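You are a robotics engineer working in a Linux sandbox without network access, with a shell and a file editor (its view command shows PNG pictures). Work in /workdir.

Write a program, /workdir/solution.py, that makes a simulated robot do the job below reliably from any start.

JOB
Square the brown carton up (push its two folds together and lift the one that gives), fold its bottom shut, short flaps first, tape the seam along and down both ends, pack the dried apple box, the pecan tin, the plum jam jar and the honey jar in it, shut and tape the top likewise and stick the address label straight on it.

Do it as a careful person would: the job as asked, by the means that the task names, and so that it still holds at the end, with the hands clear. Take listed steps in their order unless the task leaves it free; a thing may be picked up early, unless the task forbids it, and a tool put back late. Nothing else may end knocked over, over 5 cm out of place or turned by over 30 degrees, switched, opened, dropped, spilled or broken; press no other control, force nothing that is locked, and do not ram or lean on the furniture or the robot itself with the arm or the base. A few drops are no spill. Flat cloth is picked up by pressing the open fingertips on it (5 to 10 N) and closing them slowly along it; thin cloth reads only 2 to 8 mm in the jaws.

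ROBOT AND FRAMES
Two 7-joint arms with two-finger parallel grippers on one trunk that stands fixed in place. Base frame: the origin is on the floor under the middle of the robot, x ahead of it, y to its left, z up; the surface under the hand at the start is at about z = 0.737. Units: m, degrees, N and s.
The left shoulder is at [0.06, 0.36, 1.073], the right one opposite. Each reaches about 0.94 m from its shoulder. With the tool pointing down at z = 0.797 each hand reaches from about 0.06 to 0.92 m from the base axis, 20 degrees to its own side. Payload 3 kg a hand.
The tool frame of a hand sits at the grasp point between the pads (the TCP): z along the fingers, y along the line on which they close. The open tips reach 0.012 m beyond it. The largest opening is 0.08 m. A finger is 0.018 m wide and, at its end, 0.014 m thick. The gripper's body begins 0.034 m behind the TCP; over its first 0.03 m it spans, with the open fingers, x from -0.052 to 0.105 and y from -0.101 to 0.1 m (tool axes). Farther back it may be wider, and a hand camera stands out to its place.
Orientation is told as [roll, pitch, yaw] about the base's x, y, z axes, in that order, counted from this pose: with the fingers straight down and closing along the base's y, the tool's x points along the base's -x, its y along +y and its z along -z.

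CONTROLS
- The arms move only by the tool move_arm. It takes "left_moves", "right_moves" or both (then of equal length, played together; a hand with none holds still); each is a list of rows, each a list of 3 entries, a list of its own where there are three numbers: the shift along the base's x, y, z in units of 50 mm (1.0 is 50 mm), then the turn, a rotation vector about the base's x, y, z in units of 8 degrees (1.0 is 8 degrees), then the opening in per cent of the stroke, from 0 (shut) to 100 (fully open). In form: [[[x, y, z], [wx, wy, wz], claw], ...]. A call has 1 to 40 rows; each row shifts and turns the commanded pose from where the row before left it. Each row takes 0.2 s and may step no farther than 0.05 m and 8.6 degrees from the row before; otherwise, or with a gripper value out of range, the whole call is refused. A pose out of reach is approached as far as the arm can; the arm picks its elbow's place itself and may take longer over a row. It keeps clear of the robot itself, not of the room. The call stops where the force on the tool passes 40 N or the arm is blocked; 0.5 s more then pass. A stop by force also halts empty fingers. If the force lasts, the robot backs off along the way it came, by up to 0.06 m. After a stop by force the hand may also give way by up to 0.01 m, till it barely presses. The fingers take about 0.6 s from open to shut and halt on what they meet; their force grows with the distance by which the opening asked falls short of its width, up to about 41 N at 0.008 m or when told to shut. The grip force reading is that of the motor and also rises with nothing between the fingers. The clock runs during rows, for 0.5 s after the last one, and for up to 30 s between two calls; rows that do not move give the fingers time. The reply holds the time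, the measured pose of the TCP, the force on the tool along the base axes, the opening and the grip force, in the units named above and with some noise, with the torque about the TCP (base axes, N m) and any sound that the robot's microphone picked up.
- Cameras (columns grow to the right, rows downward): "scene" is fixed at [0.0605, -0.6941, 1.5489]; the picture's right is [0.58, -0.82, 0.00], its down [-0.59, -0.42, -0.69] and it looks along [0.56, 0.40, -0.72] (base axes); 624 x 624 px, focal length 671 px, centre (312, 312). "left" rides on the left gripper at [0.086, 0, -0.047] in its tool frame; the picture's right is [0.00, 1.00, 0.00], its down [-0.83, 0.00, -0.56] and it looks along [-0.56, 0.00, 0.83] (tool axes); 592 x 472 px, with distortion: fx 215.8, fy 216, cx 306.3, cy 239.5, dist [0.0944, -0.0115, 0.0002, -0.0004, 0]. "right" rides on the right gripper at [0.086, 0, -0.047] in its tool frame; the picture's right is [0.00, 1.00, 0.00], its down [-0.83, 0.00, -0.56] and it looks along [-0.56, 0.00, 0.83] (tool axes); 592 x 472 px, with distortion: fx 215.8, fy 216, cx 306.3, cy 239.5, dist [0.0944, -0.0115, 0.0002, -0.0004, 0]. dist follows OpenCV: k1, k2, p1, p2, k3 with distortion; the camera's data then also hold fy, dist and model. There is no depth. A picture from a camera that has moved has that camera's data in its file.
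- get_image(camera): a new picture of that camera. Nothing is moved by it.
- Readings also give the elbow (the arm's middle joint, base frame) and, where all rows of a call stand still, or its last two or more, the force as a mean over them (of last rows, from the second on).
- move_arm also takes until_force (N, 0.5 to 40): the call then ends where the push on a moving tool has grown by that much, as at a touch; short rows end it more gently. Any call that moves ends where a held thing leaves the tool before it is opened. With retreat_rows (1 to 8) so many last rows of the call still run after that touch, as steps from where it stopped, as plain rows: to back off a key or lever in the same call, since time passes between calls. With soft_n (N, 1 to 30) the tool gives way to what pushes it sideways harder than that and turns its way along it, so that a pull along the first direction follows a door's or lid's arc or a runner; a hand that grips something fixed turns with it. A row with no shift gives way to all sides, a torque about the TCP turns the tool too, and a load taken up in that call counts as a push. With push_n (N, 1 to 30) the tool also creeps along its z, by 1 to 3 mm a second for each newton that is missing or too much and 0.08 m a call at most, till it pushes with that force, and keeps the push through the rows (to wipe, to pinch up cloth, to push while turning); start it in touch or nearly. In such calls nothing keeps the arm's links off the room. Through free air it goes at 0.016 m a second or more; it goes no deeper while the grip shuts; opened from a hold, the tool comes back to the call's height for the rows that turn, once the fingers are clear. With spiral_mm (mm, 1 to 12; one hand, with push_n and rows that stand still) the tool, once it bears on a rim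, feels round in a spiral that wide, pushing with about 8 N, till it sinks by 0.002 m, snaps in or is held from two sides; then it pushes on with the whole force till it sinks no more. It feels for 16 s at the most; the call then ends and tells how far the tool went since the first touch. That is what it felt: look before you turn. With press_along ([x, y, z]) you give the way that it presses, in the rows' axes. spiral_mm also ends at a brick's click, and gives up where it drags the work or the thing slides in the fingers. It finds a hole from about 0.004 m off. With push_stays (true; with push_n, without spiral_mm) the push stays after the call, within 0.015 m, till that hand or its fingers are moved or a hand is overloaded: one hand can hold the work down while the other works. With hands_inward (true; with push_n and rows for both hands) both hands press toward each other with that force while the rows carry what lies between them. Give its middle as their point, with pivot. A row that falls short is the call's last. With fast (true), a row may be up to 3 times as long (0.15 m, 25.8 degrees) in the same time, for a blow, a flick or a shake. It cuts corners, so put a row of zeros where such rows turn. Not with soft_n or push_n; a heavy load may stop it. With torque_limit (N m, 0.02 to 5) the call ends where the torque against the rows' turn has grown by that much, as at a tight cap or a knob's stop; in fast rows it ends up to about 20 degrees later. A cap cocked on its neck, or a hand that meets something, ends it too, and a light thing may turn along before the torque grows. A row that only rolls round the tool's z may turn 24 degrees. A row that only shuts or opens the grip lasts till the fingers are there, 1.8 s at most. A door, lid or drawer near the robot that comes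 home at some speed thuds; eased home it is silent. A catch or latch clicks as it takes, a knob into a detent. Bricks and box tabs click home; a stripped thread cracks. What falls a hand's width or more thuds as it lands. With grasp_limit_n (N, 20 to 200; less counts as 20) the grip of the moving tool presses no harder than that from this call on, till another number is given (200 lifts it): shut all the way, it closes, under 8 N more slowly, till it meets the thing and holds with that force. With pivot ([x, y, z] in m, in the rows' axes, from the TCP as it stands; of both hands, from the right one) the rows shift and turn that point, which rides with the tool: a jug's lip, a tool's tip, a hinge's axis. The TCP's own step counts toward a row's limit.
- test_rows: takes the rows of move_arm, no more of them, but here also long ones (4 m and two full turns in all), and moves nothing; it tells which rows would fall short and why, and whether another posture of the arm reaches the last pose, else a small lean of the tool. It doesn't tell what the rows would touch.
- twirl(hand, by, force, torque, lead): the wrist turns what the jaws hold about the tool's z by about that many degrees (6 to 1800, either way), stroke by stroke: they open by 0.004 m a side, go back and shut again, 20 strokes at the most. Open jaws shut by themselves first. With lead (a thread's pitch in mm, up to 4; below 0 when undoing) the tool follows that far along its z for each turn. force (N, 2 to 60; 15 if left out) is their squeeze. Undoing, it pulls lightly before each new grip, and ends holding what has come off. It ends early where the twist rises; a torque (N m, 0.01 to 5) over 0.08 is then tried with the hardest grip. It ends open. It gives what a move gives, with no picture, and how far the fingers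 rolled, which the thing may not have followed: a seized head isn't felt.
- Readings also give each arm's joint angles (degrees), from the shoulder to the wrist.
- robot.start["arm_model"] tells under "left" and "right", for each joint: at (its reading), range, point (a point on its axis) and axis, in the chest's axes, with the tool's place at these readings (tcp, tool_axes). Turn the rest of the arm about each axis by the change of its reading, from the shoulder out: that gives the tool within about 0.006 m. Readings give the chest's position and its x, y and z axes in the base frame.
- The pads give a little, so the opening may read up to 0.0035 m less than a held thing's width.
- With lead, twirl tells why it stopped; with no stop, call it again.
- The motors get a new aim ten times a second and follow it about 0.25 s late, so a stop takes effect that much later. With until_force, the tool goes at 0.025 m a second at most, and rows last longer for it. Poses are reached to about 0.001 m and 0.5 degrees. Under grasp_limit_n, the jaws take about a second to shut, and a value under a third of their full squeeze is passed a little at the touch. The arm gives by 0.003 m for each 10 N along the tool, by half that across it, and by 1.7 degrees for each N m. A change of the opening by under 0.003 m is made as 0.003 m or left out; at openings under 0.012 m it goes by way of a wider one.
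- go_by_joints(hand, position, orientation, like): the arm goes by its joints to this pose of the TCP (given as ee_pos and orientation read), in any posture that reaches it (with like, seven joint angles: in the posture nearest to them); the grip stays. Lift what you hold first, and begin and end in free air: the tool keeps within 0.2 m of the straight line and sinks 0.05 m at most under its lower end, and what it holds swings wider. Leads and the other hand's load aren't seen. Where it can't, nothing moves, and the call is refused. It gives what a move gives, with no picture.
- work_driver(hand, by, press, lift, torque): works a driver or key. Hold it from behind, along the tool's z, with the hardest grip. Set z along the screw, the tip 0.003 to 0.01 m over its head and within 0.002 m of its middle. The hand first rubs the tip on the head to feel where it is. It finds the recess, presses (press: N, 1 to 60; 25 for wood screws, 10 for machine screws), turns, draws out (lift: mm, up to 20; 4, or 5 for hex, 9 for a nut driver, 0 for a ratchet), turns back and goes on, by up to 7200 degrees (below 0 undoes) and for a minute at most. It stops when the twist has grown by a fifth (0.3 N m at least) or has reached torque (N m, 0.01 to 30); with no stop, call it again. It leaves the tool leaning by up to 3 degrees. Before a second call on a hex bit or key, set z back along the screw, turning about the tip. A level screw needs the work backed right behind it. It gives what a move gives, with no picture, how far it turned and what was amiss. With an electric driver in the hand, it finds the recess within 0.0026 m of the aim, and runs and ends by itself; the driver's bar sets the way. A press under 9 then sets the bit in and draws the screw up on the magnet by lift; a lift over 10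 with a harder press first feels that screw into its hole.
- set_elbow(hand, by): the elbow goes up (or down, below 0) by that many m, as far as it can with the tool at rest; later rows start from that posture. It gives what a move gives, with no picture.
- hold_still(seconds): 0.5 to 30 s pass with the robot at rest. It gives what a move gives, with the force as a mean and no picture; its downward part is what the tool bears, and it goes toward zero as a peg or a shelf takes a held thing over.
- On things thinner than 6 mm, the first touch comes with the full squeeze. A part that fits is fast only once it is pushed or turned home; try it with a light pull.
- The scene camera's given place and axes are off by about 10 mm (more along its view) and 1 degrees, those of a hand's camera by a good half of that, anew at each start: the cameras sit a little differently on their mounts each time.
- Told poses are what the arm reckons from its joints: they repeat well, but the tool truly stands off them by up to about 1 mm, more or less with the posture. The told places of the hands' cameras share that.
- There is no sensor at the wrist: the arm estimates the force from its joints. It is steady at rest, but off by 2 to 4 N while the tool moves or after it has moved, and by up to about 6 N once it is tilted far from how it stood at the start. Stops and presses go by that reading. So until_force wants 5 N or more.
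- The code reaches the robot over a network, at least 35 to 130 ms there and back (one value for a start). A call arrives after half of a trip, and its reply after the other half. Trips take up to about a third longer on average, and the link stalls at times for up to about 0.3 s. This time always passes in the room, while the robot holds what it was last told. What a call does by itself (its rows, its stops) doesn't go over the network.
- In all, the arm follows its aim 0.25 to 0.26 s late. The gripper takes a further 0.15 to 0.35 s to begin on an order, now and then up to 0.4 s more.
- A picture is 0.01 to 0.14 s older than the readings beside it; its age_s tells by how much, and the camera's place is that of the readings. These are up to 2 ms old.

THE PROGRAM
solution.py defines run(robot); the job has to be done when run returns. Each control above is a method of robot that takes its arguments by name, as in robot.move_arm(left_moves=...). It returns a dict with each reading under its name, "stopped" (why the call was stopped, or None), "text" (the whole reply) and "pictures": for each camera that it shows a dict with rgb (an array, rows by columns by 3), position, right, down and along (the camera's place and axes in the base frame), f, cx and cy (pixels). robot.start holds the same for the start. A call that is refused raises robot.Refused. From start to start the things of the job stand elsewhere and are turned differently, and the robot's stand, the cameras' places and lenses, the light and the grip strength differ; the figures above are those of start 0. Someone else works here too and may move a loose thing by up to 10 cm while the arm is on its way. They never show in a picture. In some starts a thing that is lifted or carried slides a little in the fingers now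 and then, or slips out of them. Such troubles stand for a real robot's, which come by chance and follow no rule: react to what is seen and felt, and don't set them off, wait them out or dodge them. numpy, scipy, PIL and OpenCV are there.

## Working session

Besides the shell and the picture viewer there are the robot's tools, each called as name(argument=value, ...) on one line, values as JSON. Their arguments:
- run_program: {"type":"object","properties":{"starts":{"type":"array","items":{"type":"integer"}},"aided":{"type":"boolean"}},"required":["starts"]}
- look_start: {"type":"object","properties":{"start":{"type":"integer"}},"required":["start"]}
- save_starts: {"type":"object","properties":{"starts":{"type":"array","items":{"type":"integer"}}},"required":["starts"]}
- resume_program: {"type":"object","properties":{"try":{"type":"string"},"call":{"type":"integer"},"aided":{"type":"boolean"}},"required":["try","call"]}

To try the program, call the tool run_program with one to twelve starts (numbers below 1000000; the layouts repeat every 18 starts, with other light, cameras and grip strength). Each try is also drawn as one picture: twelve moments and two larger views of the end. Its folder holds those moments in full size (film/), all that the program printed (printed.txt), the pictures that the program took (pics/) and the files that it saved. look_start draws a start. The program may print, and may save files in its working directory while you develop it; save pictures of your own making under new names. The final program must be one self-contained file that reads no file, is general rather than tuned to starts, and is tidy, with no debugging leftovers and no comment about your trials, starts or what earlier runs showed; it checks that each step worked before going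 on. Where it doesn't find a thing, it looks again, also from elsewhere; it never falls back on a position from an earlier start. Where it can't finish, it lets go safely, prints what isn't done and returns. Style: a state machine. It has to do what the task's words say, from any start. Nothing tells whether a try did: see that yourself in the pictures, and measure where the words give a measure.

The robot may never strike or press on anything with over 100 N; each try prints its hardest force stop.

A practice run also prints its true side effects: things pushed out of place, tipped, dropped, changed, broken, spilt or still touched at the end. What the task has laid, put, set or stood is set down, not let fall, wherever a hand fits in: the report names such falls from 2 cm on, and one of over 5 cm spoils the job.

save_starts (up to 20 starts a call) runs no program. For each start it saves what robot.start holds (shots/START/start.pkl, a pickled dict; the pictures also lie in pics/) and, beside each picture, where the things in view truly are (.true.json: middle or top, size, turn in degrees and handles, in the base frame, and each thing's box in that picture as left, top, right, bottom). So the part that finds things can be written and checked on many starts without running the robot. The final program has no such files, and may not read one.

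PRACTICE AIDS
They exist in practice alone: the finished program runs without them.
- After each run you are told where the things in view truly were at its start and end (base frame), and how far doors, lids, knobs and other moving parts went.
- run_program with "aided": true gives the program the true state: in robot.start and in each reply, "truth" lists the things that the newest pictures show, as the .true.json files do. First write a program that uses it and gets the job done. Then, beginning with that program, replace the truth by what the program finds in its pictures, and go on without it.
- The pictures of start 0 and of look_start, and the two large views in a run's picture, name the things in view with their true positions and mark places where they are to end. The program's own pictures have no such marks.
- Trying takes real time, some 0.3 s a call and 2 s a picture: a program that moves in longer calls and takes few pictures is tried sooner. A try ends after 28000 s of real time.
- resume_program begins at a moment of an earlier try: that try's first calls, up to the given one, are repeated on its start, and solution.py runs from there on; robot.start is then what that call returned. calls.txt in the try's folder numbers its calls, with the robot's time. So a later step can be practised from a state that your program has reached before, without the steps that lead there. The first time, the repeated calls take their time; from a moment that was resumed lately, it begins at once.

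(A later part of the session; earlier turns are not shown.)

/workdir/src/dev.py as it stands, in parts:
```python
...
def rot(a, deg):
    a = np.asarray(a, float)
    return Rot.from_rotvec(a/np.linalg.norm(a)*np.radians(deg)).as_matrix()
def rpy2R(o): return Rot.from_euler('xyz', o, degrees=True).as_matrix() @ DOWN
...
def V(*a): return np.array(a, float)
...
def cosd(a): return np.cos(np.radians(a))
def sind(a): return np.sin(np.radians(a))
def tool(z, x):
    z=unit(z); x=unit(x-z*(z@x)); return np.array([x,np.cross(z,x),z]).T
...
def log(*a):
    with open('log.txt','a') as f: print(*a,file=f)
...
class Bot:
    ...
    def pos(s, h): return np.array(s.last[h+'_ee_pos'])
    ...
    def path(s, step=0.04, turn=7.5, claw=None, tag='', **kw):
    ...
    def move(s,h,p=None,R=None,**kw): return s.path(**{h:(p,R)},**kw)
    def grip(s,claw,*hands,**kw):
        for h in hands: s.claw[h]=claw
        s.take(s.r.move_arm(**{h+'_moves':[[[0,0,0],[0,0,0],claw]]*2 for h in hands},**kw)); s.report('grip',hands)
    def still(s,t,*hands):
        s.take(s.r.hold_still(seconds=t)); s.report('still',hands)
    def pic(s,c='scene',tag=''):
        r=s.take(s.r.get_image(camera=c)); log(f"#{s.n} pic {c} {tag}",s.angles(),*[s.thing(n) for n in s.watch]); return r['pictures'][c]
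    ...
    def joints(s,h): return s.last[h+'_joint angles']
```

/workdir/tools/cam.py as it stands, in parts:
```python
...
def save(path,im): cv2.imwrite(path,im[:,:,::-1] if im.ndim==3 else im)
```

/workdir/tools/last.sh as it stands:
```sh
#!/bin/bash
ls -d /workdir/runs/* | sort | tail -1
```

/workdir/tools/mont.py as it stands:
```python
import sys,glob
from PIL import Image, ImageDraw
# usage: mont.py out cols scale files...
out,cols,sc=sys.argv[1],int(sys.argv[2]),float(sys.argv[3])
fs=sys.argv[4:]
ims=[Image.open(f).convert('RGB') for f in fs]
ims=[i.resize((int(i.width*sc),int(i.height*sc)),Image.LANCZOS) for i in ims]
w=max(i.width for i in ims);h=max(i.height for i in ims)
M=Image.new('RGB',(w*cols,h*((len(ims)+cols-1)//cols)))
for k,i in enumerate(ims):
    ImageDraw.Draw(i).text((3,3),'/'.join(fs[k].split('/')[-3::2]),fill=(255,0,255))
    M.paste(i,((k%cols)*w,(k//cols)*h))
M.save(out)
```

resume_program(try="010_start0", call=17, aided=true)

```text
start 0: the program ran to its end; ended at 69 s after 17 calls; force stops 0; side effects: none; picture: runs/013_start0/film.png
truly, at the start (base frame, m): brown carton middle [0.626, -0.223, 0.739], turned -100.0 degrees; dried apple box middle [0.572, 0.027, 0.754], turned -103.0 degrees; brown carton inside top [0.582, -0.215, 0.826], turned -100.0 degrees; pecan tin middle [0.679, 0.162, 0.752], turned -87.0 degrees; plum jam jar middle [0.661, 0.063, 0.766], turned 106.0 degrees; honey jar middle [0.492, 0.071, 0.766], turned 81.0 degrees; address label middle [0.788, 0.063, 0.812], turned -72.0 degrees; brown carton back wall middle [0.596, -0.39, 0.749], turned to 178.0 degrees (shut 90.0, open 0.0); brown carton back bottom flap middle [0.503, -0.374, 0.749], turned to 0.0 degrees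 (shut 90.0, open 0.0); brown carton right wall middle [0.59, -0.425, 0.742], turned to 2.0 degrees (shut 90.0, open 0.0); brown carton right bottom flap middle [0.501, -0.409, 0.742], turned to -0.0 degrees (shut 90.0, open 0.0); brown carton back top flap middle [0.688, -0.407, 0.749], turned to 0.0 degrees (shut 90.0, open 0.0); brown carton front bottom flap middle [0.533, -0.207, 0.739], turned to 0.0 degrees (shut 90.0, open 0.0); brown carton left wall middle [0.632, -0.189, 0.746], turned to 2.0 degrees (shut 90.0, open 0.0); brown carton right top flap middle [0.678, -0.441, 0.742], turned to -0.0 degrees (shut 90.0, open 0.0); brown carton left bottom flap middle [0.543, -0.173, 0.746], turned to 0.0 degrees (shut 90.0, open 0.0)
truly, at the end (base frame, m): brown carton middle [0.614, -0.274, 0.739], turned -100.0 degrees; dried apple box middle [0.572, 0.027, 0.754], turned -103.0 degrees; brown carton inside top [0.57, -0.266, 0.826], turned -100.0 degrees; pecan tin middle [0.679, 0.162, 0.752], turned -87.0 degrees; plum jam jar middle [0.661, 0.063, 0.766], turned 106.0 degrees; honey jar middle [0.492, 0.071, 0.766], turned 81.0 degrees; address label middle [0.788, 0.063, 0.812], turned -72.0 degrees; brown carton left wall middle [0.621, -0.231, 0.777], turned to 24.1 degrees (shut 90.0, open 0.0); brown carton left top flap middle [0.71, -0.247, 0.777], turned to 0.0 degrees (shut 90.0, open 0.0); brown carton back bottom flap middle [0.494, -0.41, 0.812], turned to 0.0 degrees (shut 90.0, open 0.0); brown carton left bottom flap middle [0.533, -0.216, 0.777], turned to 0.0 degrees (shut 90.0, open 0.0); brown carton right bottom flap middle [0.49, -0.453, 0.774], turned to -0.0 degrees (shut 90.0, open 0.0); brown carton front top flap middle [0.706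, -0.291, 0.739], turned to 0.0 degrees (shut 90.0, open 0.0); brown carton front bottom flap middle [0.521, -0.257, 0.739], turned to 0.2 degrees (shut 90.0, open 0.0); brown carton back wall middle [0.586, -0.427, 0.812], turned to 155.9 degrees (shut 90.0, open 0.0); brown carton back top flap middle [0.679, -0.443, 0.812], turned to 0.0 degrees (shut 90.0, open 0.0)
truly, parts that move: brown carton back wall turns from 90 (shut) to 0 (open) degrees: 178 at the start, 102.3 to 178 on the way, 155.9 at the end; brown carton back bottom flap turns from 90 (shut) to 0 (open) degrees: 0 at the start, 0 to 0 on the way, 0 at the end; brown carton right wall turns from 90 (shut) to 0 (open) degrees: 2 at the start, 2 to 77.7 on the way, 24.1 at the end; brown carton right bottom flap turns from 90 (shut) to 0 (open) degrees: -0 at the start, -0 to -0 on the way, -0 at the end; brown carton back top flap turns from 90 (shut) to 0 (open) degrees: 0 at the start, 0 to 0 on the way, 0 at the end; brown carton front bottom flap turns from 90 (shut) to 0 (open) degrees: 0 at the start, 0 to 0.2 on the way, 0.2 at the end; brown carton left wall turns from 90 (shut) to 0 (open) degrees: 2 at the start, 2 to 77.5 on the way, 24.1 at the end; brown carton right top flap turns from 90 (shut) to 0 (open) degrees: -0 at the start, -0 to -0 on the way, -0 at the end
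```

```bash
cd /workdir; D=$(tools/last.sh); cut -c1-200 $D/log.txt
```

```text
#1  L 620,-249,985 o0,-15,-100 F-1.1,0.2,-0.1 w40.0 e1/0  lw=77 rw=77 carton:[0.611, -0.295, 0.739] y-100 t0
#2  L 619,-251,929 o-0,-15,-100 F-0.5,-1.4,-0.4 w40.0 e1/0  lw=77 rw=77 carton:[0.612, -0.295, 0.739] y-100 t0
#3  L 619,-250,925 o0,-15,-100 F-0.4,-2.2,6.6 w39.8 e4/1  lw=77 rw=77 carton:[0.612, -0.295, 0.739] y-100 t0
#4  R 578,-485,930 o-0,34,80 F-1.1,1.1,-3.4 w40.0 e6/0  lw=77 rw=77 carton:[0.611, -0.295, 0.739] y-100 t0
#5  R 388,-407,986 o-0,0,20 F1.2,-0.3,-0.6 w40.0 e1/0  lw=34 rw=34 carton:[0.614, -0.274, 0.739] y-100 t0
#6 pic right  lw=28 carton:[0.614, -0.274, 0.739] y-100 t0
#7 160 L 655,-55,819 o0,-15,-100 F-1.6,-1.1,-0.3 w40.0 e2/0  lw=24 carton:[0.614, -0.274, 0.739] y-100 t0
#8 still L 655,-55,819 o0,-15,-100 F-1.5,-1.0,-0.4 w40.0  lw=24 carton:[0.614, -0.274, 0.739] y-100 t0
#9 130 L 646,-105,892 o-0,-15,-100 F-0.3,-0.7,-1.6 w40.0 e1/0  lw=24 carton:[0.614, -0.274, 0.739] y-100 t0
#10 120 L 641,-128,908 o-0,-15,-100 F-0.4,0.0,-0.2 w40.0 e1/0  lw=24 rw=24 carton:[0.614, -0.274, 0.739] y-100 t0
#11 110 L 637,-156,922 o0,-15,-101 F-1.1,-1.5,0.0 w40.0 e0/0  lw=24 rw=24 carton:[0.614, -0.274, 0.739] y-100 t0
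#12 100 L 631,-183,929 o0,-15,-100 F0.0,-0.5,-0.2 w40.0 e1/0  lw=24 carton:[0.614, -0.274, 0.739] y-100 t0
#13 90 L 626,-213,932 o-0,-15,-100 F-0.3,0.0,-0.5 w40.0 e1/0  lw=24 carton:[0.614, -0.274, 0.739] y-100 t0
#14  L 627,-212,959 o0,-15,-100 F-1.1,0.0,0.1 w40.0 e1/0  lw=24 carton:[0.614, -0.274, 0.739] y-100 t0
#15 pic right  lw=24 carton:[0.614, -0.274, 0.739] y-100 t0
#16 still   lw=24 carton:[0.614, -0.274, 0.739] y-100 t0
#17 pic scene  lw=24 carton:[0.614, -0.274, 0.739] y-100 t0
```

```bash
cd /workdir; cat > exp/e3.py <<'E'
def run(robot):
    b=Bot(robot); b.verbose=True
    yaw=-100.3; u=V(cosd(yaw),sind(yaw),0); f=np.cross(Z,u)
    o=V(0.611,-0.296,0.737)
    R=tool(-Z*cosd(15)+u*sind(15),-u)
    def top(th,comp):
        return (o-u*0.085+0.17*(cosd(th)*u+sind(th)*Z)+Z*(0.008+0.014-comp),R)
    b.path(left=top(77,-0.06))
    b.path(left=top(77,-0.005),step=0.02)
    b.path(left=[top(77,0.001)]*5,push_n=15,push_stays=True,press_along=[0,0,-1])
    b.move('right',b.pos('right')+u*0.03+Z*0.02,step=0.02)
    b.path(left=[top(th,0.001) for th in (80,85,90)],step=0.01,push_n=15,push_stays=True,press_along=[0,0,-1])
    b.move('right',o+u*0.15-f*0.2+Z*0.25,rpy2R([0,0,20]))
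    b.pic('right')
    b.path(left=[top(th,0.001) for th in (95,100,105,110,115)],step=0.01,push_n=10,push_stays=True,press_along=[0,0,-1])
    for mx in (160,):
        b.path(left=[top(th,0.001) for th in np.linspace(120,mx,6)],step=0.015,tag=str(mx))
        b.still(2,'left')
        for a in (150,140,130,120,110,100,90):
            if a<mx: b.path(left=[top(a+5,-0.002),top(a,-0.003)],step=0.015,tag=str(a))
        b.path(left=top(90,-0.03))
        b.pic('right')
    b.still(20); b.pic()
E
cat src/dev.py exp/e3.py > solution.py
```

```text
(no output)
```

resume_program(try="010_start0", call=17, aided=true)

```text
start 0: the program ran to its end; ended at 73 s after 21 calls; force stops 0; side effects: none; picture: runs/014_start0/film.png
truly, at the start (base frame, m): brown carton middle [0.626, -0.223, 0.739], turned -100.0 degrees; dried apple box middle [0.572, 0.027, 0.754], turned -103.0 degrees; brown carton inside top [0.582, -0.215, 0.826], turned -100.0 degrees; pecan tin middle [0.679, 0.162, 0.752], turned -87.0 degrees; plum jam jar middle [0.661, 0.063, 0.766], turned 106.0 degrees; honey jar middle [0.492, 0.071, 0.766], turned 81.0 degrees; address label middle [0.788, 0.063, 0.812], turned -72.0 degrees; brown carton back wall middle [0.596, -0.39, 0.749], turned to 178.0 degrees (shut 90.0, open 0.0); brown carton back bottom flap middle [0.503, -0.374, 0.749], turned to 0.0 degrees (shut 90.0, open 0.0); brown carton right wall middle [0.59, -0.425, 0.742], turned to 2.0 degrees (shut 90.0, open 0.0); brown carton right bottom flap middle [0.501, -0.409, 0.742], turned to -0.0 degrees (shut 90.0, open 0.0); brown carton back top flap middle [0.688, -0.407, 0.749], turned to 0.0 degrees (shut 90.0, open 0.0); brown carton front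 bottom flap middle [0.533, -0.207, 0.739], turned to 0.0 degrees (shut 90.0, open 0.0); brown carton left wall middle [0.632, -0.189, 0.746], turned to 2.0 degrees (shut 90.0, open 0.0); brown carton right top flap middle [0.678, -0.441, 0.742], turned to -0.0 degrees (shut 90.0, open 0.0); brown carton left bottom flap middle [0.543, -0.173, 0.746], turned to 0.0 degrees (shut 90.0, open 0.0)
truly, at the end (base frame, m): brown carton middle [0.602, -0.311, 0.739], turned -102.0 degrees; dried apple box middle [0.572, 0.028, 0.754], turned -104.0 degrees; brown carton inside top [0.559, -0.302, 0.826], turned -102.0 degrees; pecan tin middle [0.679, 0.162, 0.752], turned -87.0 degrees; plum jam jar middle [0.661, 0.063, 0.766], turned 106.0 degrees; honey jar middle [0.492, 0.071, 0.766], turned 81.0 degrees; address label middle [0.788, 0.063, 0.812], turned -72.0 degrees; brown carton back wall middle [0.601, -0.316, 0.913], turned to 91.6 degrees (shut 90.0, open 0.0); brown carton left wall middle [0.627, -0.194, 0.826], turned to 88.4 degrees (shut 90.0, open 0.0); brown carton back top flap middle [0.693, -0.335, 0.913], turned to 0.0 degrees (shut 90.0, open 0.0); brown carton back bottom flap middle [0.509, -0.296, 0.913], turned to -1.2 degrees (shut 90.0, open 0.0); brown carton left top flap middle [0.715, -0.214, 0.826], turned to 1.2 degrees (shut 90.0, open 0.0); brown carton left bottom flap middle [0.539, -0.177, 0.826], turned to 1.2 degrees (shut 90.0, open 0.0); brown carton right bottom flap middle [0.488, -0.414, 0.826], turned to -0.0 degrees (shut 90.0, open 0.0); brown carton right wall middle [0.576, -0.433, 0.826], turned to 88.4 degrees (shut 90.0, open 0.0); brown carton front top flap middle [0.694, -0.331, 0.739], turned to 0.1 degrees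 (shut 90.0, open 0.0)
truly, parts that move: brown carton back wall turns from 90 (shut) to 0 (open) degrees: 178 at the start, 45 to 178 on the way, 91.6 at the end; brown carton back bottom flap turns from 90 (shut) to 0 (open) degrees: 0 at the start, -1.2 to 0 on the way, -1.2 at the end; brown carton right wall turns from 90 (shut) to 0 (open) degrees: 2 at the start, 2 to 133.6 on the way, 88.4 at the end; brown carton right bottom flap turns from 90 (shut) to 0 (open) degrees: -0 at the start, -0 to -0 on the way, -0 at the end; brown carton back top flap turns from 90 (shut) to 0 (open) degrees: 0 at the start, 0 to 0 on the way, 0 at the end; brown carton front bottom flap turns from 90 (shut) to 0 (open) degrees: 0 at the start, 0 to 0.2 on the way, 0.2 at the end; brown carton left wall turns from 90 (shut) to 0 (open) degrees: 2 at the start, 2 to 135 on the way, 88.4 at the end; brown carton right top flap turns from 90 (shut) to 0 (open) degrees: -0 at the start, -0 to -0 on the way, -0 at the end
```

```bash
cd /workdir; D=$(tools/last.sh); cut -c1-330 $D/log.txt
```

```text
#1  L 620,-249,985 o0,-15,-100 F-1.1,0.2,-0.1 w40.0 e1/0  lw=77 rw=77 carton:[0.611, -0.295, 0.739] y-100 t0
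#2  L 619,-251,929 o-0,-15,-100 F-0.5,-1.4,-0.4 w40.0 e1/0  lw=77 rw=77 carton:[0.612, -0.295, 0.739] y-100 t0
#3  L 620,-251,925 o0,-16,-100 F-0.5,-3.5,15.9 w40.0 e2/1  lw=77 rw=77 carton:[0.611, -0.295, 0.739] y-100 t0
#4  R 578,-484,930 o0,34,80 F0.0,1.1,-2.2 w40.0 e6/0  lw=77 rw=77 carton:[0.611, -0.295, 0.739] y-100 t0
#5  L 626,-212,929 o0,-15,-100 F-3.6,-1.5,15.4 w40.0 e1/0  lw=90 rw=90 carton:[0.612, -0.295, 0.739] y-100 t0
#6  R 388,-407,986 o0,0,20 F0.5,1.2,-0.9 w40.0 e1/0  lw=90 rw=90 carton:[0.612, -0.295, 0.739] y-100 t0
#7 pic right  lw=90 carton:[0.612, -0.295, 0.739] y-100 t0
#8  L 639,-140,912 o-0,-15,-100 F-1.5,-0.2,4.1 w39.8 e2/0  lw=116 carton:[0.612, -0.295, 0.739] y-100 t0
#9 160 L 655,-55,815 o-0,-15,-100 F0.7,-1.4,4.0 w39.8 e1/0  bbf=-1 lbf=3 ltf=1 lw=135 carton:[0.61, -0.291, 0.807] y-100 t34
#10 still L 655,-55,814 o-0,-15,-100 F-0.6,-0.3,4.6 w40.0  bbf=-1 lbf=3 ltf=1 lw=135 carton:[0.611, -0.291, 0.807] y-100 t34
#11 150 L 652,-68,846 o0,-15,-100 F-0.8,-0.8,-0.7 w40.0 e1/0  bbf=-1 lbf=1 ltf=1 lw=133 rw=133 carton:[0.605, -0.305, 0.776] y-101 t18
#12 140 L 649,-84,871 o0,-15,-100 F-1.3,-1.4,0.1 w40.0 e1/0  bbf=-1 lbf=1 ltf=1 lw=133 rw=133 carton:[0.603, -0.311, 0.752] y-101 t6
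#13 130 L 646,-105,892 o-0,-15,-100 F-0.7,-0.8,-0.2 w40.0 e0/0  bbf=-1 lbf=1 ltf=1 lw=128 rw=128 carton:[0.602, -0.311, 0.74] y-102 t0
#14 120 L 642,-128,909 o0,-15,-100 F-0.9,-0.4,0.1 w40.0 e1/0  bbf=-1 lbf=1 ltf=1 lw=118 rw=118 carton:[0.602, -0.311, 0.739] y-102 t0
#15 110 L 636,-156,922 o0,-15,-100 F-1.2,0.4,1.2 w40.0 e1/0  bbf=-1 lbf=1 ltf=1 lw=107 rw=107 carton:[0.602, -0.311, 0.739] y-102 t0
#16 100 L 632,-183,930 o0,-15,-100 F-1.3,-0.2,0.2 w40.0 e1/0  bbf=-1 lbf=1 ltf=1 lw=91 rw=91 carton:[0.602, -0.311, 0.739] y-102 t0
#17 90 L 626,-212,932 o-0,-15,-100 F0.2,0.3,0.0 w40.0 e1/0  bbf=-1 lbf=1 ltf=1 lw=88 carton:[0.602, -0.311, 0.739] y-102 t0
#18  L 626,-212,959 o-0,-15,-100 F-0.2,-1.3,-0.5 w40.0 e0/0  bbf=-1 lbf=1 ltf=1 lw=88 rw=88 carton:[0.602, -0.311, 0.739] y-102 t0
#19 pic right  bbf=-1 lbf=1 ltf=1 lw=88 rw=88 carton:[0.602, -0.311, 0.739] y-102 t0
#20 still   bbf=-1 lbf=1 ltf=1 lw=88 rw=88 carton:[0.602, -0.311, 0.739] y-102 t0
#21 pic scene  bbf=-1 lbf=1 ltf=1 lw=88 rw=88 carton:[0.602, -0.311, 0.739] y-102 t0
```

```bash
cd /workdir
tail -3 runs/014_start0/calls.txt; cat > exp/e4.py <<'E'
def run(robot):
    b=Bot(robot); b.verbose=True; b.moments=True; b.watch=['red tape gun','brown carton']
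    c=V(0.584,-0.607,0.766); gx=V(cosd(-16),sind(-16),0); gy=np.cross(Z,gx)
    g=V(-0.052,-0.0175); roller=V(0.1415,-0.0505)
    R=tool(-Z,-gx); p=c+g[0]*gx+g[1]*gy
    r=V(-(roller[0]-g[0]),roller[1]-g[1],0)
    b.move('right',p+Z*0.1,R,claw=60); b.pic('right'); b.move('right',p,R,step=0.02); b.move('right',p,R)
    b.grip(0,'right'); b.still(1,'right'); b.pic('right')
    b.move('right',p+Z*0.03,R,step=0.01); b.still(2,'right'); b.pic('right'); b.pic()
    b.move('right',p+Z*0.2,R,step=0.02); b.still(5,'right')
    def at(P,e):
        R=tool(Y,V(-cosd(e),0,sind(e))); return (P-R@r,R)
    b.path(right=at(V(0.68,-0.40,0.86),60),step=0.03,turn=5); b.pic('right'); b.pic()
    log(b.joints('right'))
    RL=tool(V(0,-0.2,-1),Y)
    b.move('left',V(0.62,-0.25,0.85),RL,claw=100); b.move('left',V(0.62,-0.25,0.768),RL,step=0.02)
    b.path(left=[(None,None)]*5,push_n=10,push_stays=True)
    b.pic('left')
    b.path(right=at(V(0.68,-0.40,0.775),60),step=0.02); b.pic('left')
    for z in (0.768,0.764,0.760,0.756):
        b.path(right=at(V(0.68,-0.40,z),60),step=0.02)
    b.pic('left')
    for x in (0.67,0.65,0.60):
        b.path(right=at(V(x,-0.40,0.756),60),step=0.005); b.pic('left')
    b.path(right=at(V(0.60,-0.40,0.80),60),step=0.005); b.pic('left'); b.pic()
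    b.path(right=at(V(0.56,-0.40,0.80),60),step=0.005); b.pic('left')
    for e in (90,120,135,150,165):
        b.path(right=[at(V(0.56,-0.40,0.80),e-10),at(V(0.56,-0.40,0.80),e)],step=0.01,tag=str(e)); b.pic('left')
    b.pic('right'); b.pic()
E
cat src/dev.py exp/e4.py > solution.py
```

```text
36 52.1 s get_image
37 72.6 s hold_still
38 72.7 s get_image
```

run_program(starts=[0], aided=true)

```text
start 0: the program ran to its end; ended at 57 s after 50 calls; force stops 1, the hardest at 41 N; side effects: pp carton left is still touched; pp carton left bottom is still touched; pp gun is still touched; picture: runs/015_start0/film.png
truly, at the start (base frame, m): brown carton middle [0.626, -0.223, 0.739], turned -100.0 degrees; dried apple box middle [0.572, 0.027, 0.754], turned -103.0 degrees; brown carton inside top [0.582, -0.215, 0.826], turned -100.0 degrees; pecan tin middle [0.679, 0.162, 0.752], turned -87.0 degrees; plum jam jar middle [0.661, 0.063, 0.766], turned 106.0 degrees; honey jar middle [0.492, 0.071, 0.766], turned 81.0 degrees; address label middle [0.788, 0.063, 0.812], turned -72.0 degrees; brown carton back wall middle [0.596, -0.39, 0.749], turned to 178.0 degrees (shut 90.0, open 0.0); brown carton back bottom flap middle [0.503, -0.374, 0.749], turned to 0.0 degrees (shut 90.0, open 0.0); brown carton right wall middle [0.59, -0.425, 0.742], turned to 2.0 degrees (shut 90.0, open 0.0); brown carton right bottom flap middle [0.501, -0.409, 0.742], turned to -0.0 degrees (shut 90.0, open 0.0); brown carton back top flap middle [0.688, -0.407, 0.749], turned to 0.0 degrees (shut 90.0, open 0.0); brown carton front bottom flap middle [0.533, -0.207, 0.739], turned to 0.0 degrees (shut 90.0, open 0.0); brown carton left wall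 middle [0.632, -0.189, 0.746], turned to 2.0 degrees (shut 90.0, open 0.0); brown carton right top flap middle [0.678, -0.441, 0.742], turned to -0.0 degrees (shut 90.0, open 0.0); brown carton left bottom flap middle [0.543, -0.173, 0.746], turned to 0.0 degrees (shut 90.0, open 0.0)
truly, at the end (base frame, m): dried apple box middle [0.572, 0.027, 0.754], turned -103.0 degrees; pecan tin middle [0.679, 0.162, 0.752], turned -87.0 degrees; plum jam jar middle [0.661, 0.063, 0.766], turned 106.0 degrees; honey jar middle [0.492, 0.071, 0.766], turned 81.0 degrees; address label middle [0.788, 0.063, 0.812], turned -72.0 degrees; brown carton left wall middle [0.632, -0.19, 0.751], turned to 2.0 degrees (shut 90.0, open 0.0); red tape gun middle [0.719, -0.402, 0.824], turned 179.0 degrees; brown carton front top flap middle [0.718, -0.241, 0.743], turned to 0.0 degrees (shut 90.0, open 0.0); brown carton left bottom flap middle [0.543, -0.174, 0.751], turned to 0.3 degrees (shut 90.0, open 0.0); brown carton left top flap middle [0.721, -0.206, 0.751], turned to 0.0 degrees (shut 90.0, open 0.0); brown carton back top flap middle [0.688, -0.408, 0.747], turned to 0.4 degrees (shut 90.0, open 0.0); leaflet middle [0.899, -0.431, 0.87], turned -90.0 degrees; brown carton back wall middle [0.596, -0.392, 0.747], turned to 178.0 degrees (shut 90.0, open 0.0); brown carton right top flap middle [0.678, -0.442, 0.739], turned to -0.0 degrees (shut 90.0, open 0.0); brown carton back bottom flap middle [0.504, -0.375, 0.747], turned to 0.0 degrees (shut 90.0, open 0.0); brown carton right wall middle [0.59, -0.426, 0.739], turned to 2.0 degrees (shut 90.0, open 0.0)
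truly, parts that move: brown carton back wall turns from 90 (shut) to 0 (open) degrees: 178 at the start, 178 to 178 on the way, 178 at the end; brown carton back bottom flap turns from 90 (shut) to 0 (open) degrees: 0 at the start, 0 to 0 on the way, 0 at the end; brown carton right wall turns from 90 (shut) to 0 (open) degrees: 2 at the start, 2 to 2 on the way, 2 at the end; brown carton right bottom flap turns from 90 (shut) to 0 (open) degrees: -0 at the start, -0 to -0 on the way, 0 at the end; brown carton back top flap turns from 90 (shut) to 0 (open) degrees: 0 at the start, 0 to 0.4 on the way, 0.4 at the end; brown carton front bottom flap turns from 90 (shut) to 0 (open) degrees: 0 at the start, 0 to 0 on the way, 0 at the end; brown carton left wall turns from 90 (shut) to 0 (open) degrees: 2 at the start, 2 to 2 on the way, 2 at the end; brown carton right top flap turns from 90 (shut) to 0 (open) degrees: -0 at the start, -0.1 to -0 on the way, -0 at the end
```

```bash
cd /workdir; D=$(tools/last.sh); grep -v pic $D/log.txt | sed -E 's/ .w=2//g; s/carton:.*//' | cut -c1-330 ; F=($(ls $D/pics/*left.png)); python3 tools/mont.py view/a.png 3 1 ${F[3]} ${F[6]} ${F[7]} ${F[8]} ${F[11]} ${F[13]}; python3 -c "
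from PIL import Image
Image.open('view/a.png').rotate(180).save('view/a.png')"
```

```text
#1  R 530,-610,867 o0,0,-16 F0.2,1.8,-1.0 w47.9 M-0.31,-0.03,-0.13 e1/0  gun:[0.584, -0.607, 0.766] y-16 t0 
#3  R 529,-609,765 o-0,-0,-16 F-1.8,0.5,-1.0 w47.9 M-0.08,-0.14,-0.08 e1/0  gun:[0.584, -0.607, 0.766] y-16 t0 
#4  R 529,-609,766 o-0,-0,-16 F-1.3,-0.9,-1.5 w47.9 M0.04,-0.11,-0.07 e0/0  gun:[0.584, -0.607, 0.766] y-16 t0 
#5 grip R 529,-610,766 o0,0,-16 F-3.3,-0.1,1.7 w22.1 M0.23,0.05,-0.04  gun:[0.583, -0.608, 0.766] y-16 t0 
#6 still R 529,-610,766 o0,0,-16 F-1.8,-1.5,0.9 w22.1 M0.29,-0.06,-0.05  gun:[0.583, -0.608, 0.766] y-16 t0 
#8  R 529,-609,796 o0,0,-16 F2.1,0.1,-7.6 w22.1 M-0.03,0.52,0.00 e0/0  gun:[0.583, -0.607, 0.796] y-16 t0 
#9 still R 529,-609,796 o0,0,-16 F1.5,-0.6,-7.5 w22.1 M0.03,0.46,-0.03  gun:[0.583, -0.607, 0.796] y-16 t0 
#12  R 529,-609,966 o0,0,-16 F-0.6,0.2,-5.6 w22.1 M-0.08,0.23,-0.13 e1/0  gun:[0.583, -0.607, 0.966] y-16 t0 
#13 still R 529,-609,966 o0,0,-16 F-0.7,-0.2,-5.6 w22.1 M-0.03,0.25,-0.12  gun:[0.583, -0.607, 0.966] y-16 t0 
#14  R 612,-401,1044 o90,60,-0 F1.0,0.8,-5.1 w22.1 M-0.18,0.19,0.23 e1/0  gun:[0.652, -0.402, 1.008] y0 t90 
[-25.2, 27.2, -1.8, 106.9, 71.2, 109.4, 12.8]
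#17  L 620,-249,851 o-0,-12,-90 F-0.5,-0.1,0.7 w80.1 M-0.05,-0.21,0.15 e1/0  gun:[0.652, -0.401, 1.009] y0 t90 
#18  L 619,-248,767 o0,-11,-90 F0.0,-2.5,0.7 w80.1 M0.27,-0.16,-0.12 e2/0  gun:[0.652, -0.402, 1.008] y-1 t90 
#19  L 618,-248,764 o0,-11,-90 F-0.5,-1.5,0.5 w80.1 M0.07,-0.19,0.33 e3/0 left hand out of reach, approached as far as the arm can: row 1 (row 1: the arm is stretched; short by 0.0 m and 0.0 degrees) gun:[0.652, -0.402, 1.008] y-1 t90 
#21  R 612,-400,960 o90,60,-0 F1.1,0.5,-4.4 w22.1 M-0.33,0.28,0.25 e1/0  gun:[0.653, -0.401, 0.924] y0 t90 
#23  R 611,-400,951 o91,60,1 F2.6,1.0,-3.4 w22.1 M-0.44,0.15,0.40 e1/1  gun:[0.652, -0.4, 0.916] y0 t90 
#24  R 612,-400,949 o89,60,-1 F2.8,0.9,-5.2 w22.1 M-0.15,0.21,0.41 e1/0  gun:[0.653, -0.401, 0.913] y-1 t90 
#25  R 612,-400,945 o90,60,0 F2.1,1.1,-2.5 w21.8 M-0.14,-0.05,0.28 e1/0  gun:[0.653, -0.4, 0.91] y0 t90 
#26  R 612,-400,944 o90,59,0 F1.4,-0.9,6.2 w21.8 M-0.12,-0.54,0.28 e3/1  gun:[0.653, -0.4, 0.908] y0 t90 
#28  R 603,-400,942 o90,58,0 F5.6,1.0,8.0 w21.8 M0.01,-1.02,0.50 e2/2  gun:[0.644, -0.4, 0.908] y0 t90 
#30  R 582,-401,940 o90,60,0 F5.5,-0.4,9.4 w22.7 M-0.22,-1.19,0.39 e1/0  gun:[0.624, -0.401, 0.907] y0 t90 
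#32  R 531,-399,940 o90,60,-0 F5.1,0.7,7.1 w23.0 M-0.04,-1.03,0.44 e1/1  gun:[0.573, -0.399, 0.907] y0 t90 
#34  R 531,-400,980 o90,62,-0 F2.0,1.7,-5.8 w22.1 M-0.16,0.22,0.34 e4/2  gun:[0.569, -0.4, 0.944] y0 t90 
#37  R 492,-401,984 o89,60,-1 F3.9,2.2,-6.9 w22.1 M-0.05,0.12,0.58 e1/1  gun:[0.532, -0.401, 0.949] y0 t90 
#39 90 R 593,-400,993 o110,90,20 F1.5,0.8,-6.2 w22.1 M-0.15,0.05,0.25 e1/0  gun:[0.61, -0.4, 0.943] y43 t90 
#41 120 R 685,-399,951 o-90,60,180 F-0.2,-0.1,-4.9 w22.1 M-0.27,-0.15,0.06 e1/0  gun:[0.675, -0.399, 0.899] y179 t90 
#43 135 R 720,-401,914 o-90,45,180 F0.1,1.4,-3.3 w22.1 M-0.51,-0.17,0.16 e1/0  gun:[0.698, -0.401, 0.866] y179 t90 
#45 150 R 745,-400,870 o-90,30,180 F0.0,0.0,-2.1 w22.1 M-0.36,-0.15,0.09 e2/0  gun:[0.71, -0.399, 0.83] y179 t90 
#47 165 R 759,-400,857 o-92,19,180 F1.1,0.9,0.8 w22.1 M-0.28,0.23,0.46 e39/5 right hand out of reach, approached as far as the arm can: row 5 (row 5: joint 7 at its end (1 is at the shoulder); short by 0.005 m and 1.0 degrees) stopped in row 6 (right hand): the force on the tool passed its limit at 41 N (the readings are from gu
```

View /workdir/view/a.png

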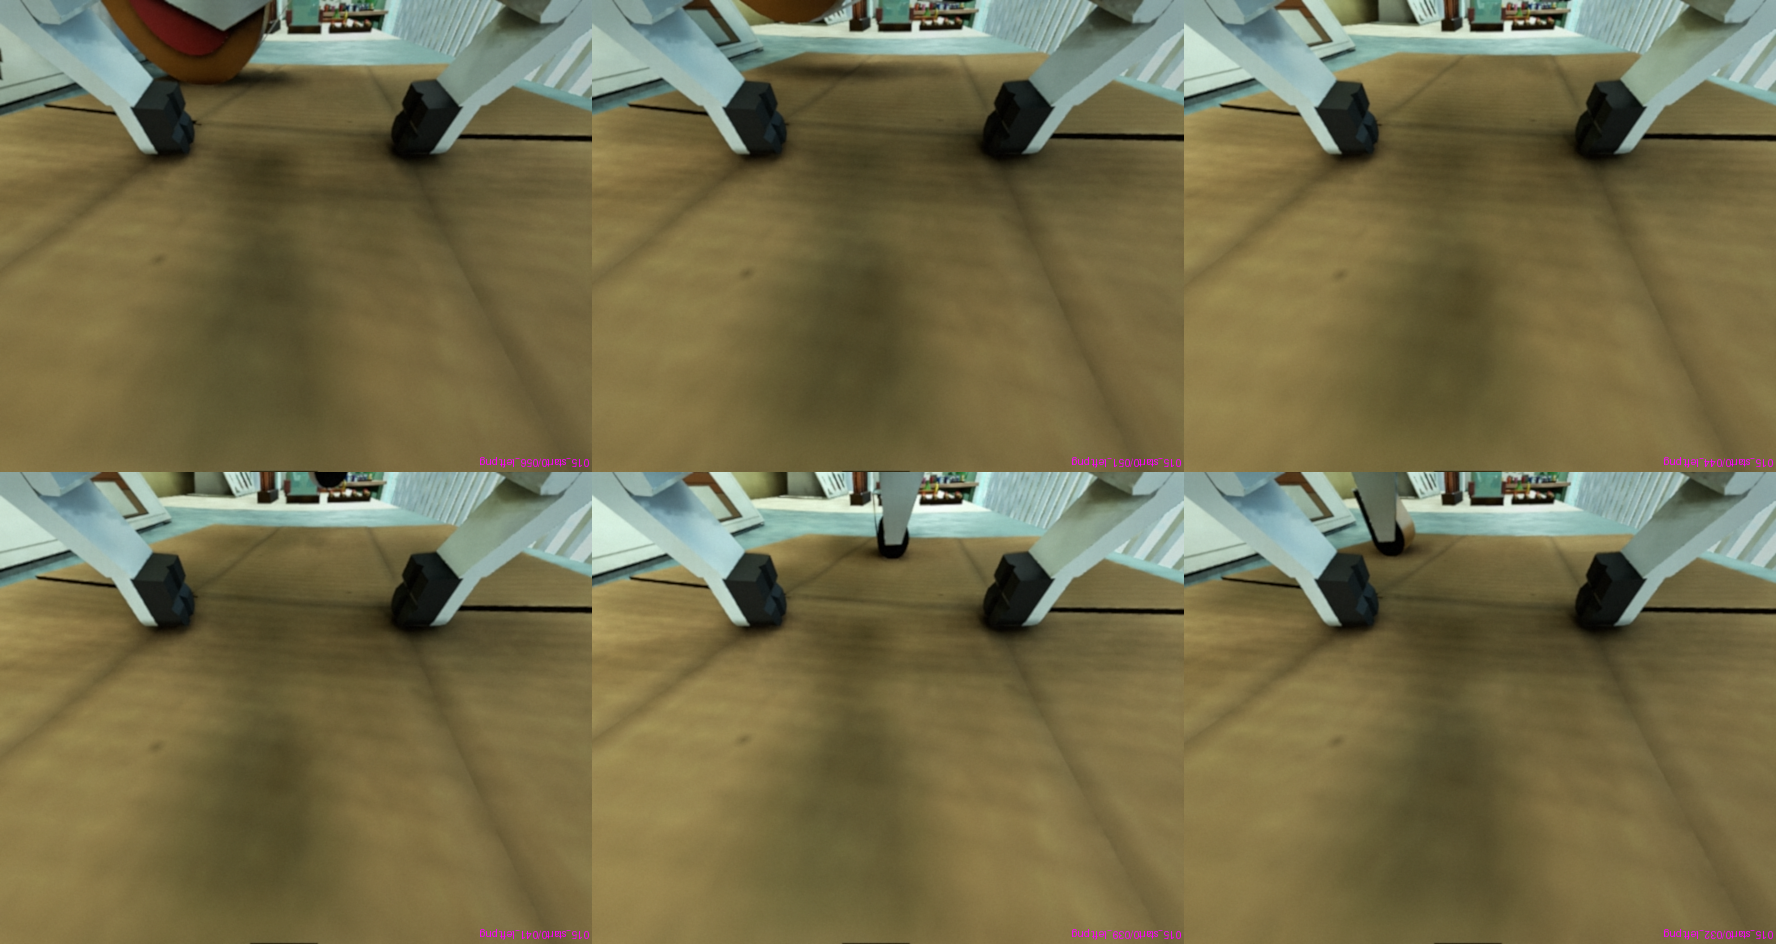

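```bash
cd /workdir
D=$(tools/last.sh); F=($(ls $D/pics/*scene.png)); G=($(ls $D/pics/*right.png)); python3 tools/mont.py view/a.png 3 0.8 ${F[2]} ${F[3]} ${G[4]}
```

```text
(no output)
```

View /workdir/view/a.png

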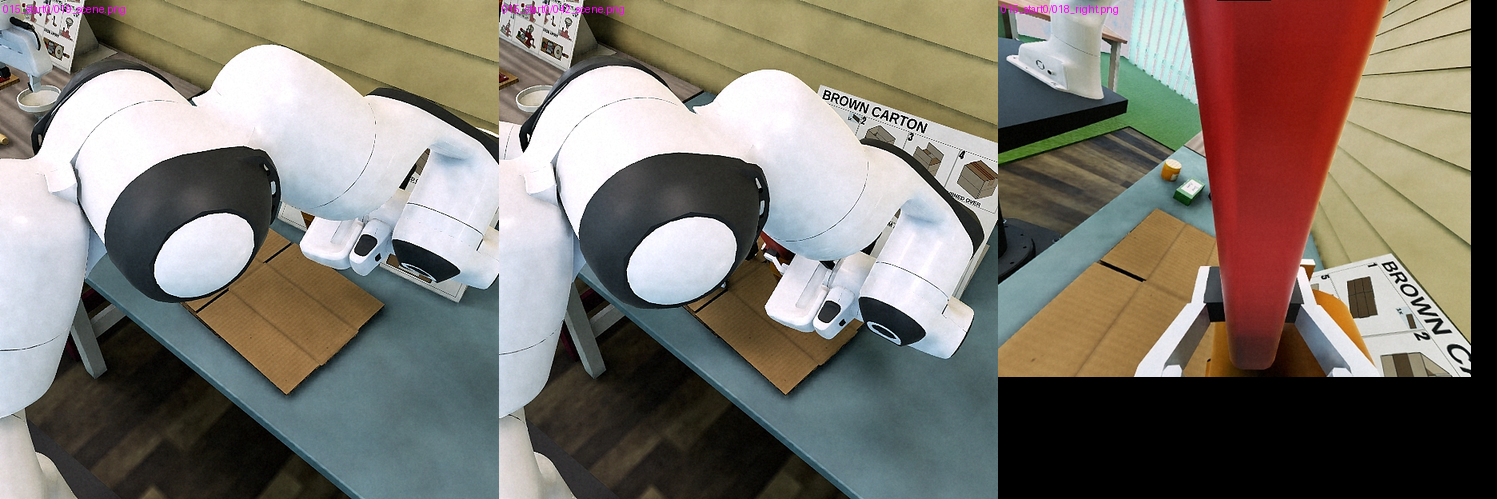

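```bash
cd /workdir
cat > exp/e5.py <<'E'
def run(robot):
    b=Bot(robot); b.verbose=True
    yaw=-101.9; u=V(cosd(yaw),sind(yaw),0); f=np.cross(Z,u)
    C=V(0.6015,-0.3135,0.826)
    def hand(P,n,r,g=45):
        R=tool(cosd(g)*n-sind(g)*r,-(cosd(g)*r+sind(g)*n)); return (P-R@V(-0.009,0,0.012),R)
    def both(C,Q,gap):
        r=Q@(cosd(-55)*Z+sind(-55)*f); uu=Q@u; c=C+Q@(Z*0.015)
        return dict(left=hand(c-uu*(0.124+gap),uu,r),right=hand(c+uu*(0.124+gap),-uu,r))
    I=np.eye(3)
    b.path(left=(b.pos('left')+Z*0.05,None),right=(V(0.42,-0.5,1.0),None))
    b.path(**both(C+Z*0.18,I,0.04),claw=70)
    b.path(**both(C,I,0.02),step=0.02); b.pic('left'); b.pic()
    log(b.joints('left'),b.joints('right'))
    b.path(**both(C,I,0.0),step=0.005)
    k=dict(push_n=8,hands_inward=True)
    b.path(left=[(None,None)]*8,right=[(None,None)]*8,**k)
    E=V(0.56,-0.30,0)
    seq=[]
    for ph in np.linspace(0,90,19):
        c=C+(E-C)*ph/90; c[2]=0.737+0.1355*sind(ph)+0.089*cosd(ph)+0.012
        seq.append(both(c,rot(-u,ph),0))
    d={h:b.pos(h)-both(C,I,0)[h][0] for h in H}; log(d)
    b.path(**{h:[(q[h][0]+d[h],q[h][1]) for q in seq] for h in H},step=0.015,**k); b.pic('left'); b.pic()
    log(b.joints('left'),b.joints('right'))
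    b.path(**{h:(b.pos(h)-Z*0.012,None) for h in H},step=0.003,**k)
    E[2]=0.737+0.1355
    b.path(**both(E,rot(-u,90),0.03),step=0.01)
    b.path(**both(E+Z*0.15,rot(-u,55),0.08))
    b.pic(); 
    for n,t in b.fresh.items():
        if 'carton' in n: log(n,t.get('centre'),t.get('pivot'),t.get('now'))
E
cat src/dev.py exp/e5.py > solution.py
```

```text
(no output)
```

resume_program(try="014_start0", call=38, aided=true)

```text
start 0: the program ran to its end; ended at 92 s after 14 calls; force stops 2, the hardest at 48 N; side effects: none; picture: runs/016_start0/film.png
truly, at the start (base frame, m): brown carton middle [0.626, -0.223, 0.739], turned -100.0 degrees; dried apple box middle [0.572, 0.027, 0.754], turned -103.0 degrees; brown carton inside top [0.582, -0.215, 0.826], turned -100.0 degrees; pecan tin middle [0.679, 0.162, 0.752], turned -87.0 degrees; plum jam jar middle [0.661, 0.063, 0.766], turned 106.0 degrees; honey jar middle [0.492, 0.071, 0.766], turned 81.0 degrees; address label middle [0.788, 0.063, 0.812], turned -72.0 degrees; brown carton back wall middle [0.596, -0.39, 0.749], turned to 178.0 degrees (shut 90.0, open 0.0); brown carton back bottom flap middle [0.503, -0.374, 0.749], turned to 0.0 degrees (shut 90.0, open 0.0); brown carton right wall middle [0.59, -0.425, 0.742], turned to 2.0 degrees (shut 90.0, open 0.0); brown carton right bottom flap middle [0.501, -0.409, 0.742], turned to -0.0 degrees (shut 90.0, open 0.0); brown carton back top flap middle [0.688, -0.407, 0.749], turned to 0.0 degrees (shut 90.0, open 0.0); brown carton front bottom flap middle [0.533, -0.207, 0.739], turned to 0.0 degrees (shut 90.0, open 0.0); brown carton left wall middle [0.632, -0.189, 0.746], turned to 2.0 degrees (shut 90.0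, open 0.0); brown carton right top flap middle [0.678, -0.441, 0.742], turned to -0.0 degrees (shut 90.0, open 0.0); brown carton left bottom flap middle [0.543, -0.173, 0.746], turned to 0.0 degrees (shut 90.0, open 0.0)
truly, at the end (base frame, m): brown carton middle [0.588, -0.303, 0.739], turned -102.0 degrees; dried apple box middle [0.572, 0.028, 0.754], turned -104.0 degrees; pecan tin middle [0.679, 0.162, 0.752], turned -87.0 degrees; plum jam jar middle [0.661, 0.063, 0.766], turned 106.0 degrees; honey jar middle [0.492, 0.071, 0.766], turned 81.0 degrees; address label middle [0.788, 0.063, 0.812], turned -72.0 degrees; brown carton right wall middle [0.56, -0.427, 0.826], turned to 86.5 degrees (shut 90.0, open 0.0); brown carton left wall middle [0.613, -0.189, 0.826], turned to 86.5 degrees (shut 90.0, open 0.0); brown carton left bottom flap middle [0.525, -0.171, 0.826], turned to 1.2 degrees (shut 90.0, open 0.0); brown carton right bottom flap middle [0.472, -0.408, 0.825], turned to 0.0 degrees (shut 90.0, open 0.0); brown carton back wall middle [0.585, -0.313, 0.912], turned to 93.5 degrees (shut 90.0, open 0.0); brown carton right top flap middle [0.648, -0.447, 0.825], turned to 0.0 degrees (shut 90.0, open 0.0); brown carton back bottom flap middle [0.494, -0.293, 0.913], turned to -0.9 degrees (shut 90.0, open 0.0); brown carton left top flap middle [0.7, -0.209, 0.826], turned to 1.1 degrees (shut 90.0, open 0.0); brown carton back top flap middle [0.677, -0.333, 0.912], turned to 0.0 degrees (shut 90.0, open 0.0); red tape gun middle [0.584, -0.607, 0.766], turned -16.0 degrees
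truly, parts that move: brown carton back wall turns from 90 (shut) to 0 (open) degrees: 178 at the start, 45 to 178 on the way, 93.5 at the end; brown carton back bottom flap turns from 90 (shut) to 0 (open) degrees: 0 at the start, -1.2 to 0 on the way, -0.9 at the end; brown carton right wall turns from 90 (shut) to 0 (open) degrees: 2 at the start, 2 to 133.6 on the way, 86.5 at the end; brown carton right bottom flap turns from 90 (shut) to 0 (open) degrees: -0 at the start, -0 to -0 on the way, 0 at the end; brown carton back top flap turns from 90 (shut) to 0 (open) degrees: 0 at the start, 0 to 0 on the way, 0 at the end; brown carton front bottom flap turns from 90 (shut) to 0 (open) degrees: 0 at the start, 0 to 0.5 on the way, 0.5 at the end; brown carton left wall turns from 90 (shut) to 0 (open) degrees: 2 at the start, 2 to 135 on the way, 86.5 at the end; brown carton right top flap turns from 90 (shut) to 0 (open) degrees: -0 at the start, -0 to -0 on the way, 0 at the end
```

```bash
cd /workdir; D=$(tools/last.sh); cut -c1-400 $D/log.txt;  F=($(ls $D/pics/*scene.png)); python3 tools/mont.py view/a.png 3 0.7 ${F[@]: -3}
```

```text
#1  L 626,-213,1009 o-0,-15,-100 F0.1,-1.6,0.2 w40.0 e0/0 | R 420,-500,1001 o0,0,20 F-0.3,0.5,-2.1 w40.0 e1/0  bbf=-1 lbf=1 ltf=1 lw=88 rw=88 carton:[0.602, -0.311, 0.739] y-102 t0
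#2  L 637,-138,1022 o64,-24,-141 F0.8,-3.9,0.1 w56.0 e0/0 | R 563,-487,1021 o-64,-24,118 F0.1,0.7,-0.4 w56.0 e2/0  bbf=-1 lbf=1 ltf=1 lw=88 rw=88 carton:[0.602, -0.311, 0.739] y-102 t0
#3  L 633,-158,842 o64,-24,-141 F-0.6,-3.5,1.2 w56.0 e1/0 | R 567,-468,843 o-64,-24,117 F1.6,0.7,0.3 w56.0 e0/0  bbf=-1 lbf=1 ltf=1 lw=88 rw=88 carton:[0.602, -0.311, 0.739] y-102 t0
#4 pic left  bbf=-1 lbf=1 ltf=1 lw=88 rw=88 carton:[0.602, -0.311, 0.739] y-102 t0
#5 pic scene  bbf=-1 lbf=1 ltf=1 lw=88 rw=88 carton:[0.602, -0.311, 0.739] y-102 t0
[3.4, 71.1, 41.5, 95.6, -30.7, -27.3, -90.1] [75.5, -79.7, -117.4, 144.4, -25.1, -2.2, -144.4]
#6  L 629,-177,842 o63,-24,-141 F0.1,-1.4,0.5 w56.0 e1/0 | R 571,-449,842 o-64,-24,117 F1.6,-1.6,-1.0 w56.0 e0/0  bbf=-1 lbf=1 ltf=1 lw=88 rw=88 carton:[0.603, -0.312, 0.739] y-102 t0
#7  L 629,-178,841 o63,-24,-141 F1.9,5.9,0.6 w56.0 e1/1 | R 572,-449,842 o-63,-24,117 F0.8,-10.8,-0.4 w56.0 e0/0  bbf=-1 lbf=1 ltf=1 lw=89 rw=89 carton:[0.603, -0.313, 0.739] y-101 t0
{'left': array([ 0.0006, -0.0007, -0.0008]), 'right': array([ 0.0003,  0.    , -0.0001])}
#8  L 617,-176,926 o-22,-44,-86 F-0.3,1.2,3.9 w56.0 e43/20 | R 562,-441,925 o22,-44,62 F-3.4,-2.5,3.5 w55.7 e42/20 stopped in row 18 (right hand): the force on the tool passed its limit at 48 N (the readings are from after the stop); the commanded pose is now the measured one lbf=1 ltf=1 lw=88 rw=88 carton:[0.586, -0.305, 0.739] y-101 t0
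#9 pic left  lbf=1 ltf=1 lw=88 rw=88 carton:[0.586, -0.305, 0.739] y-101 t0
#10 pic scene  lbf=1 ltf=1 lw=88 rw=88 carton:[0.586, -0.305, 0.739] y-101 t0
[-1.8, 66.0, 58.0, 77.0, -3.7, 48.9, -63.0] [90.0, -46.8, -108.2, 124.4, 0.8, 57.3, -89.0]
#11  L 619,-178,923 o-21,-45,-86 F0.1,5.9,20.5 w55.2 e10/1 | R 564,-441,923 o20,-45,63 F-4.6,-6.5,33.2 w54.6 e10/1  lbf=1 ltf=1 lw=88 rw=88 carton:[0.586, -0.305, 0.74] y-101 t1
#12  L 623,-175,921 o-21,-44,-85 F3.3,5.9,6.0 w55.4 e61/20 | R 567,-444,921 o21,-44,62 F2.2,-8.2,0.7 w55.7 e58/20 stopped in row 2 (right hand): the force on the tool passed its limit at 48 N (the readings are from after the stop); the commanded pose is now the measured one lbf=1 ltf=1 lw=88 rw=88 carton:[0.589, -0.303, 0.74] y-102 t1
#13  L 613,-90,1034 o-0,-45,-102 F-0.5,-1.2,-1.9 w56.0 e4/1 | R 524,-514,1033 o0,-45,78 F0.8,1.6,0.6 w56.0 e4/0  lbf=1 ltf=1 lw=86 rw=86 carton:[0.588, -0.303, 0.739] y-102 t0
#14 pic scene  lbf=1 ltf=1 lw=86 rw=86 carton:[0.588, -0.303, 0.739] y-102 t0
brown carton [0.588, -0.303, 0.739] None None
brown carton right wall [0.56, -0.427, 0.826] [0.562, -0.42, 0.741] 86.5
brown carton left wall [0.613, -0.189, 0.826] [0.611, -0.196, 0.911] 86.5
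brown carton right bottom flap [0.472, -0.408, 0.825] [0.515, -0.417, 0.825] 0.0
brown carton left bottom flap [0.525, -0.171, 0.826] [0.567, -0.179, 0.826] 1.2
brown carton back wall [0.585, -0.313, 0.912] [0.56, -0.431, 0.91] 93.5
brown carton right top flap [0.648, -0.447, 0.825] [0.606, -0.437, 0.825] 0.0
brown carton back bottom flap [0.494, -0.293, 0.913] [0.536, -0.302, 0.912] -0.9
brown carton left top flap [0.7, -0.209, 0.826] [0.658, -0.199, 0.826] 1.1
brown carton back top flap [0.677, -0.333, 0.912] [0.635, -0.324, 0.912] 0.0
```

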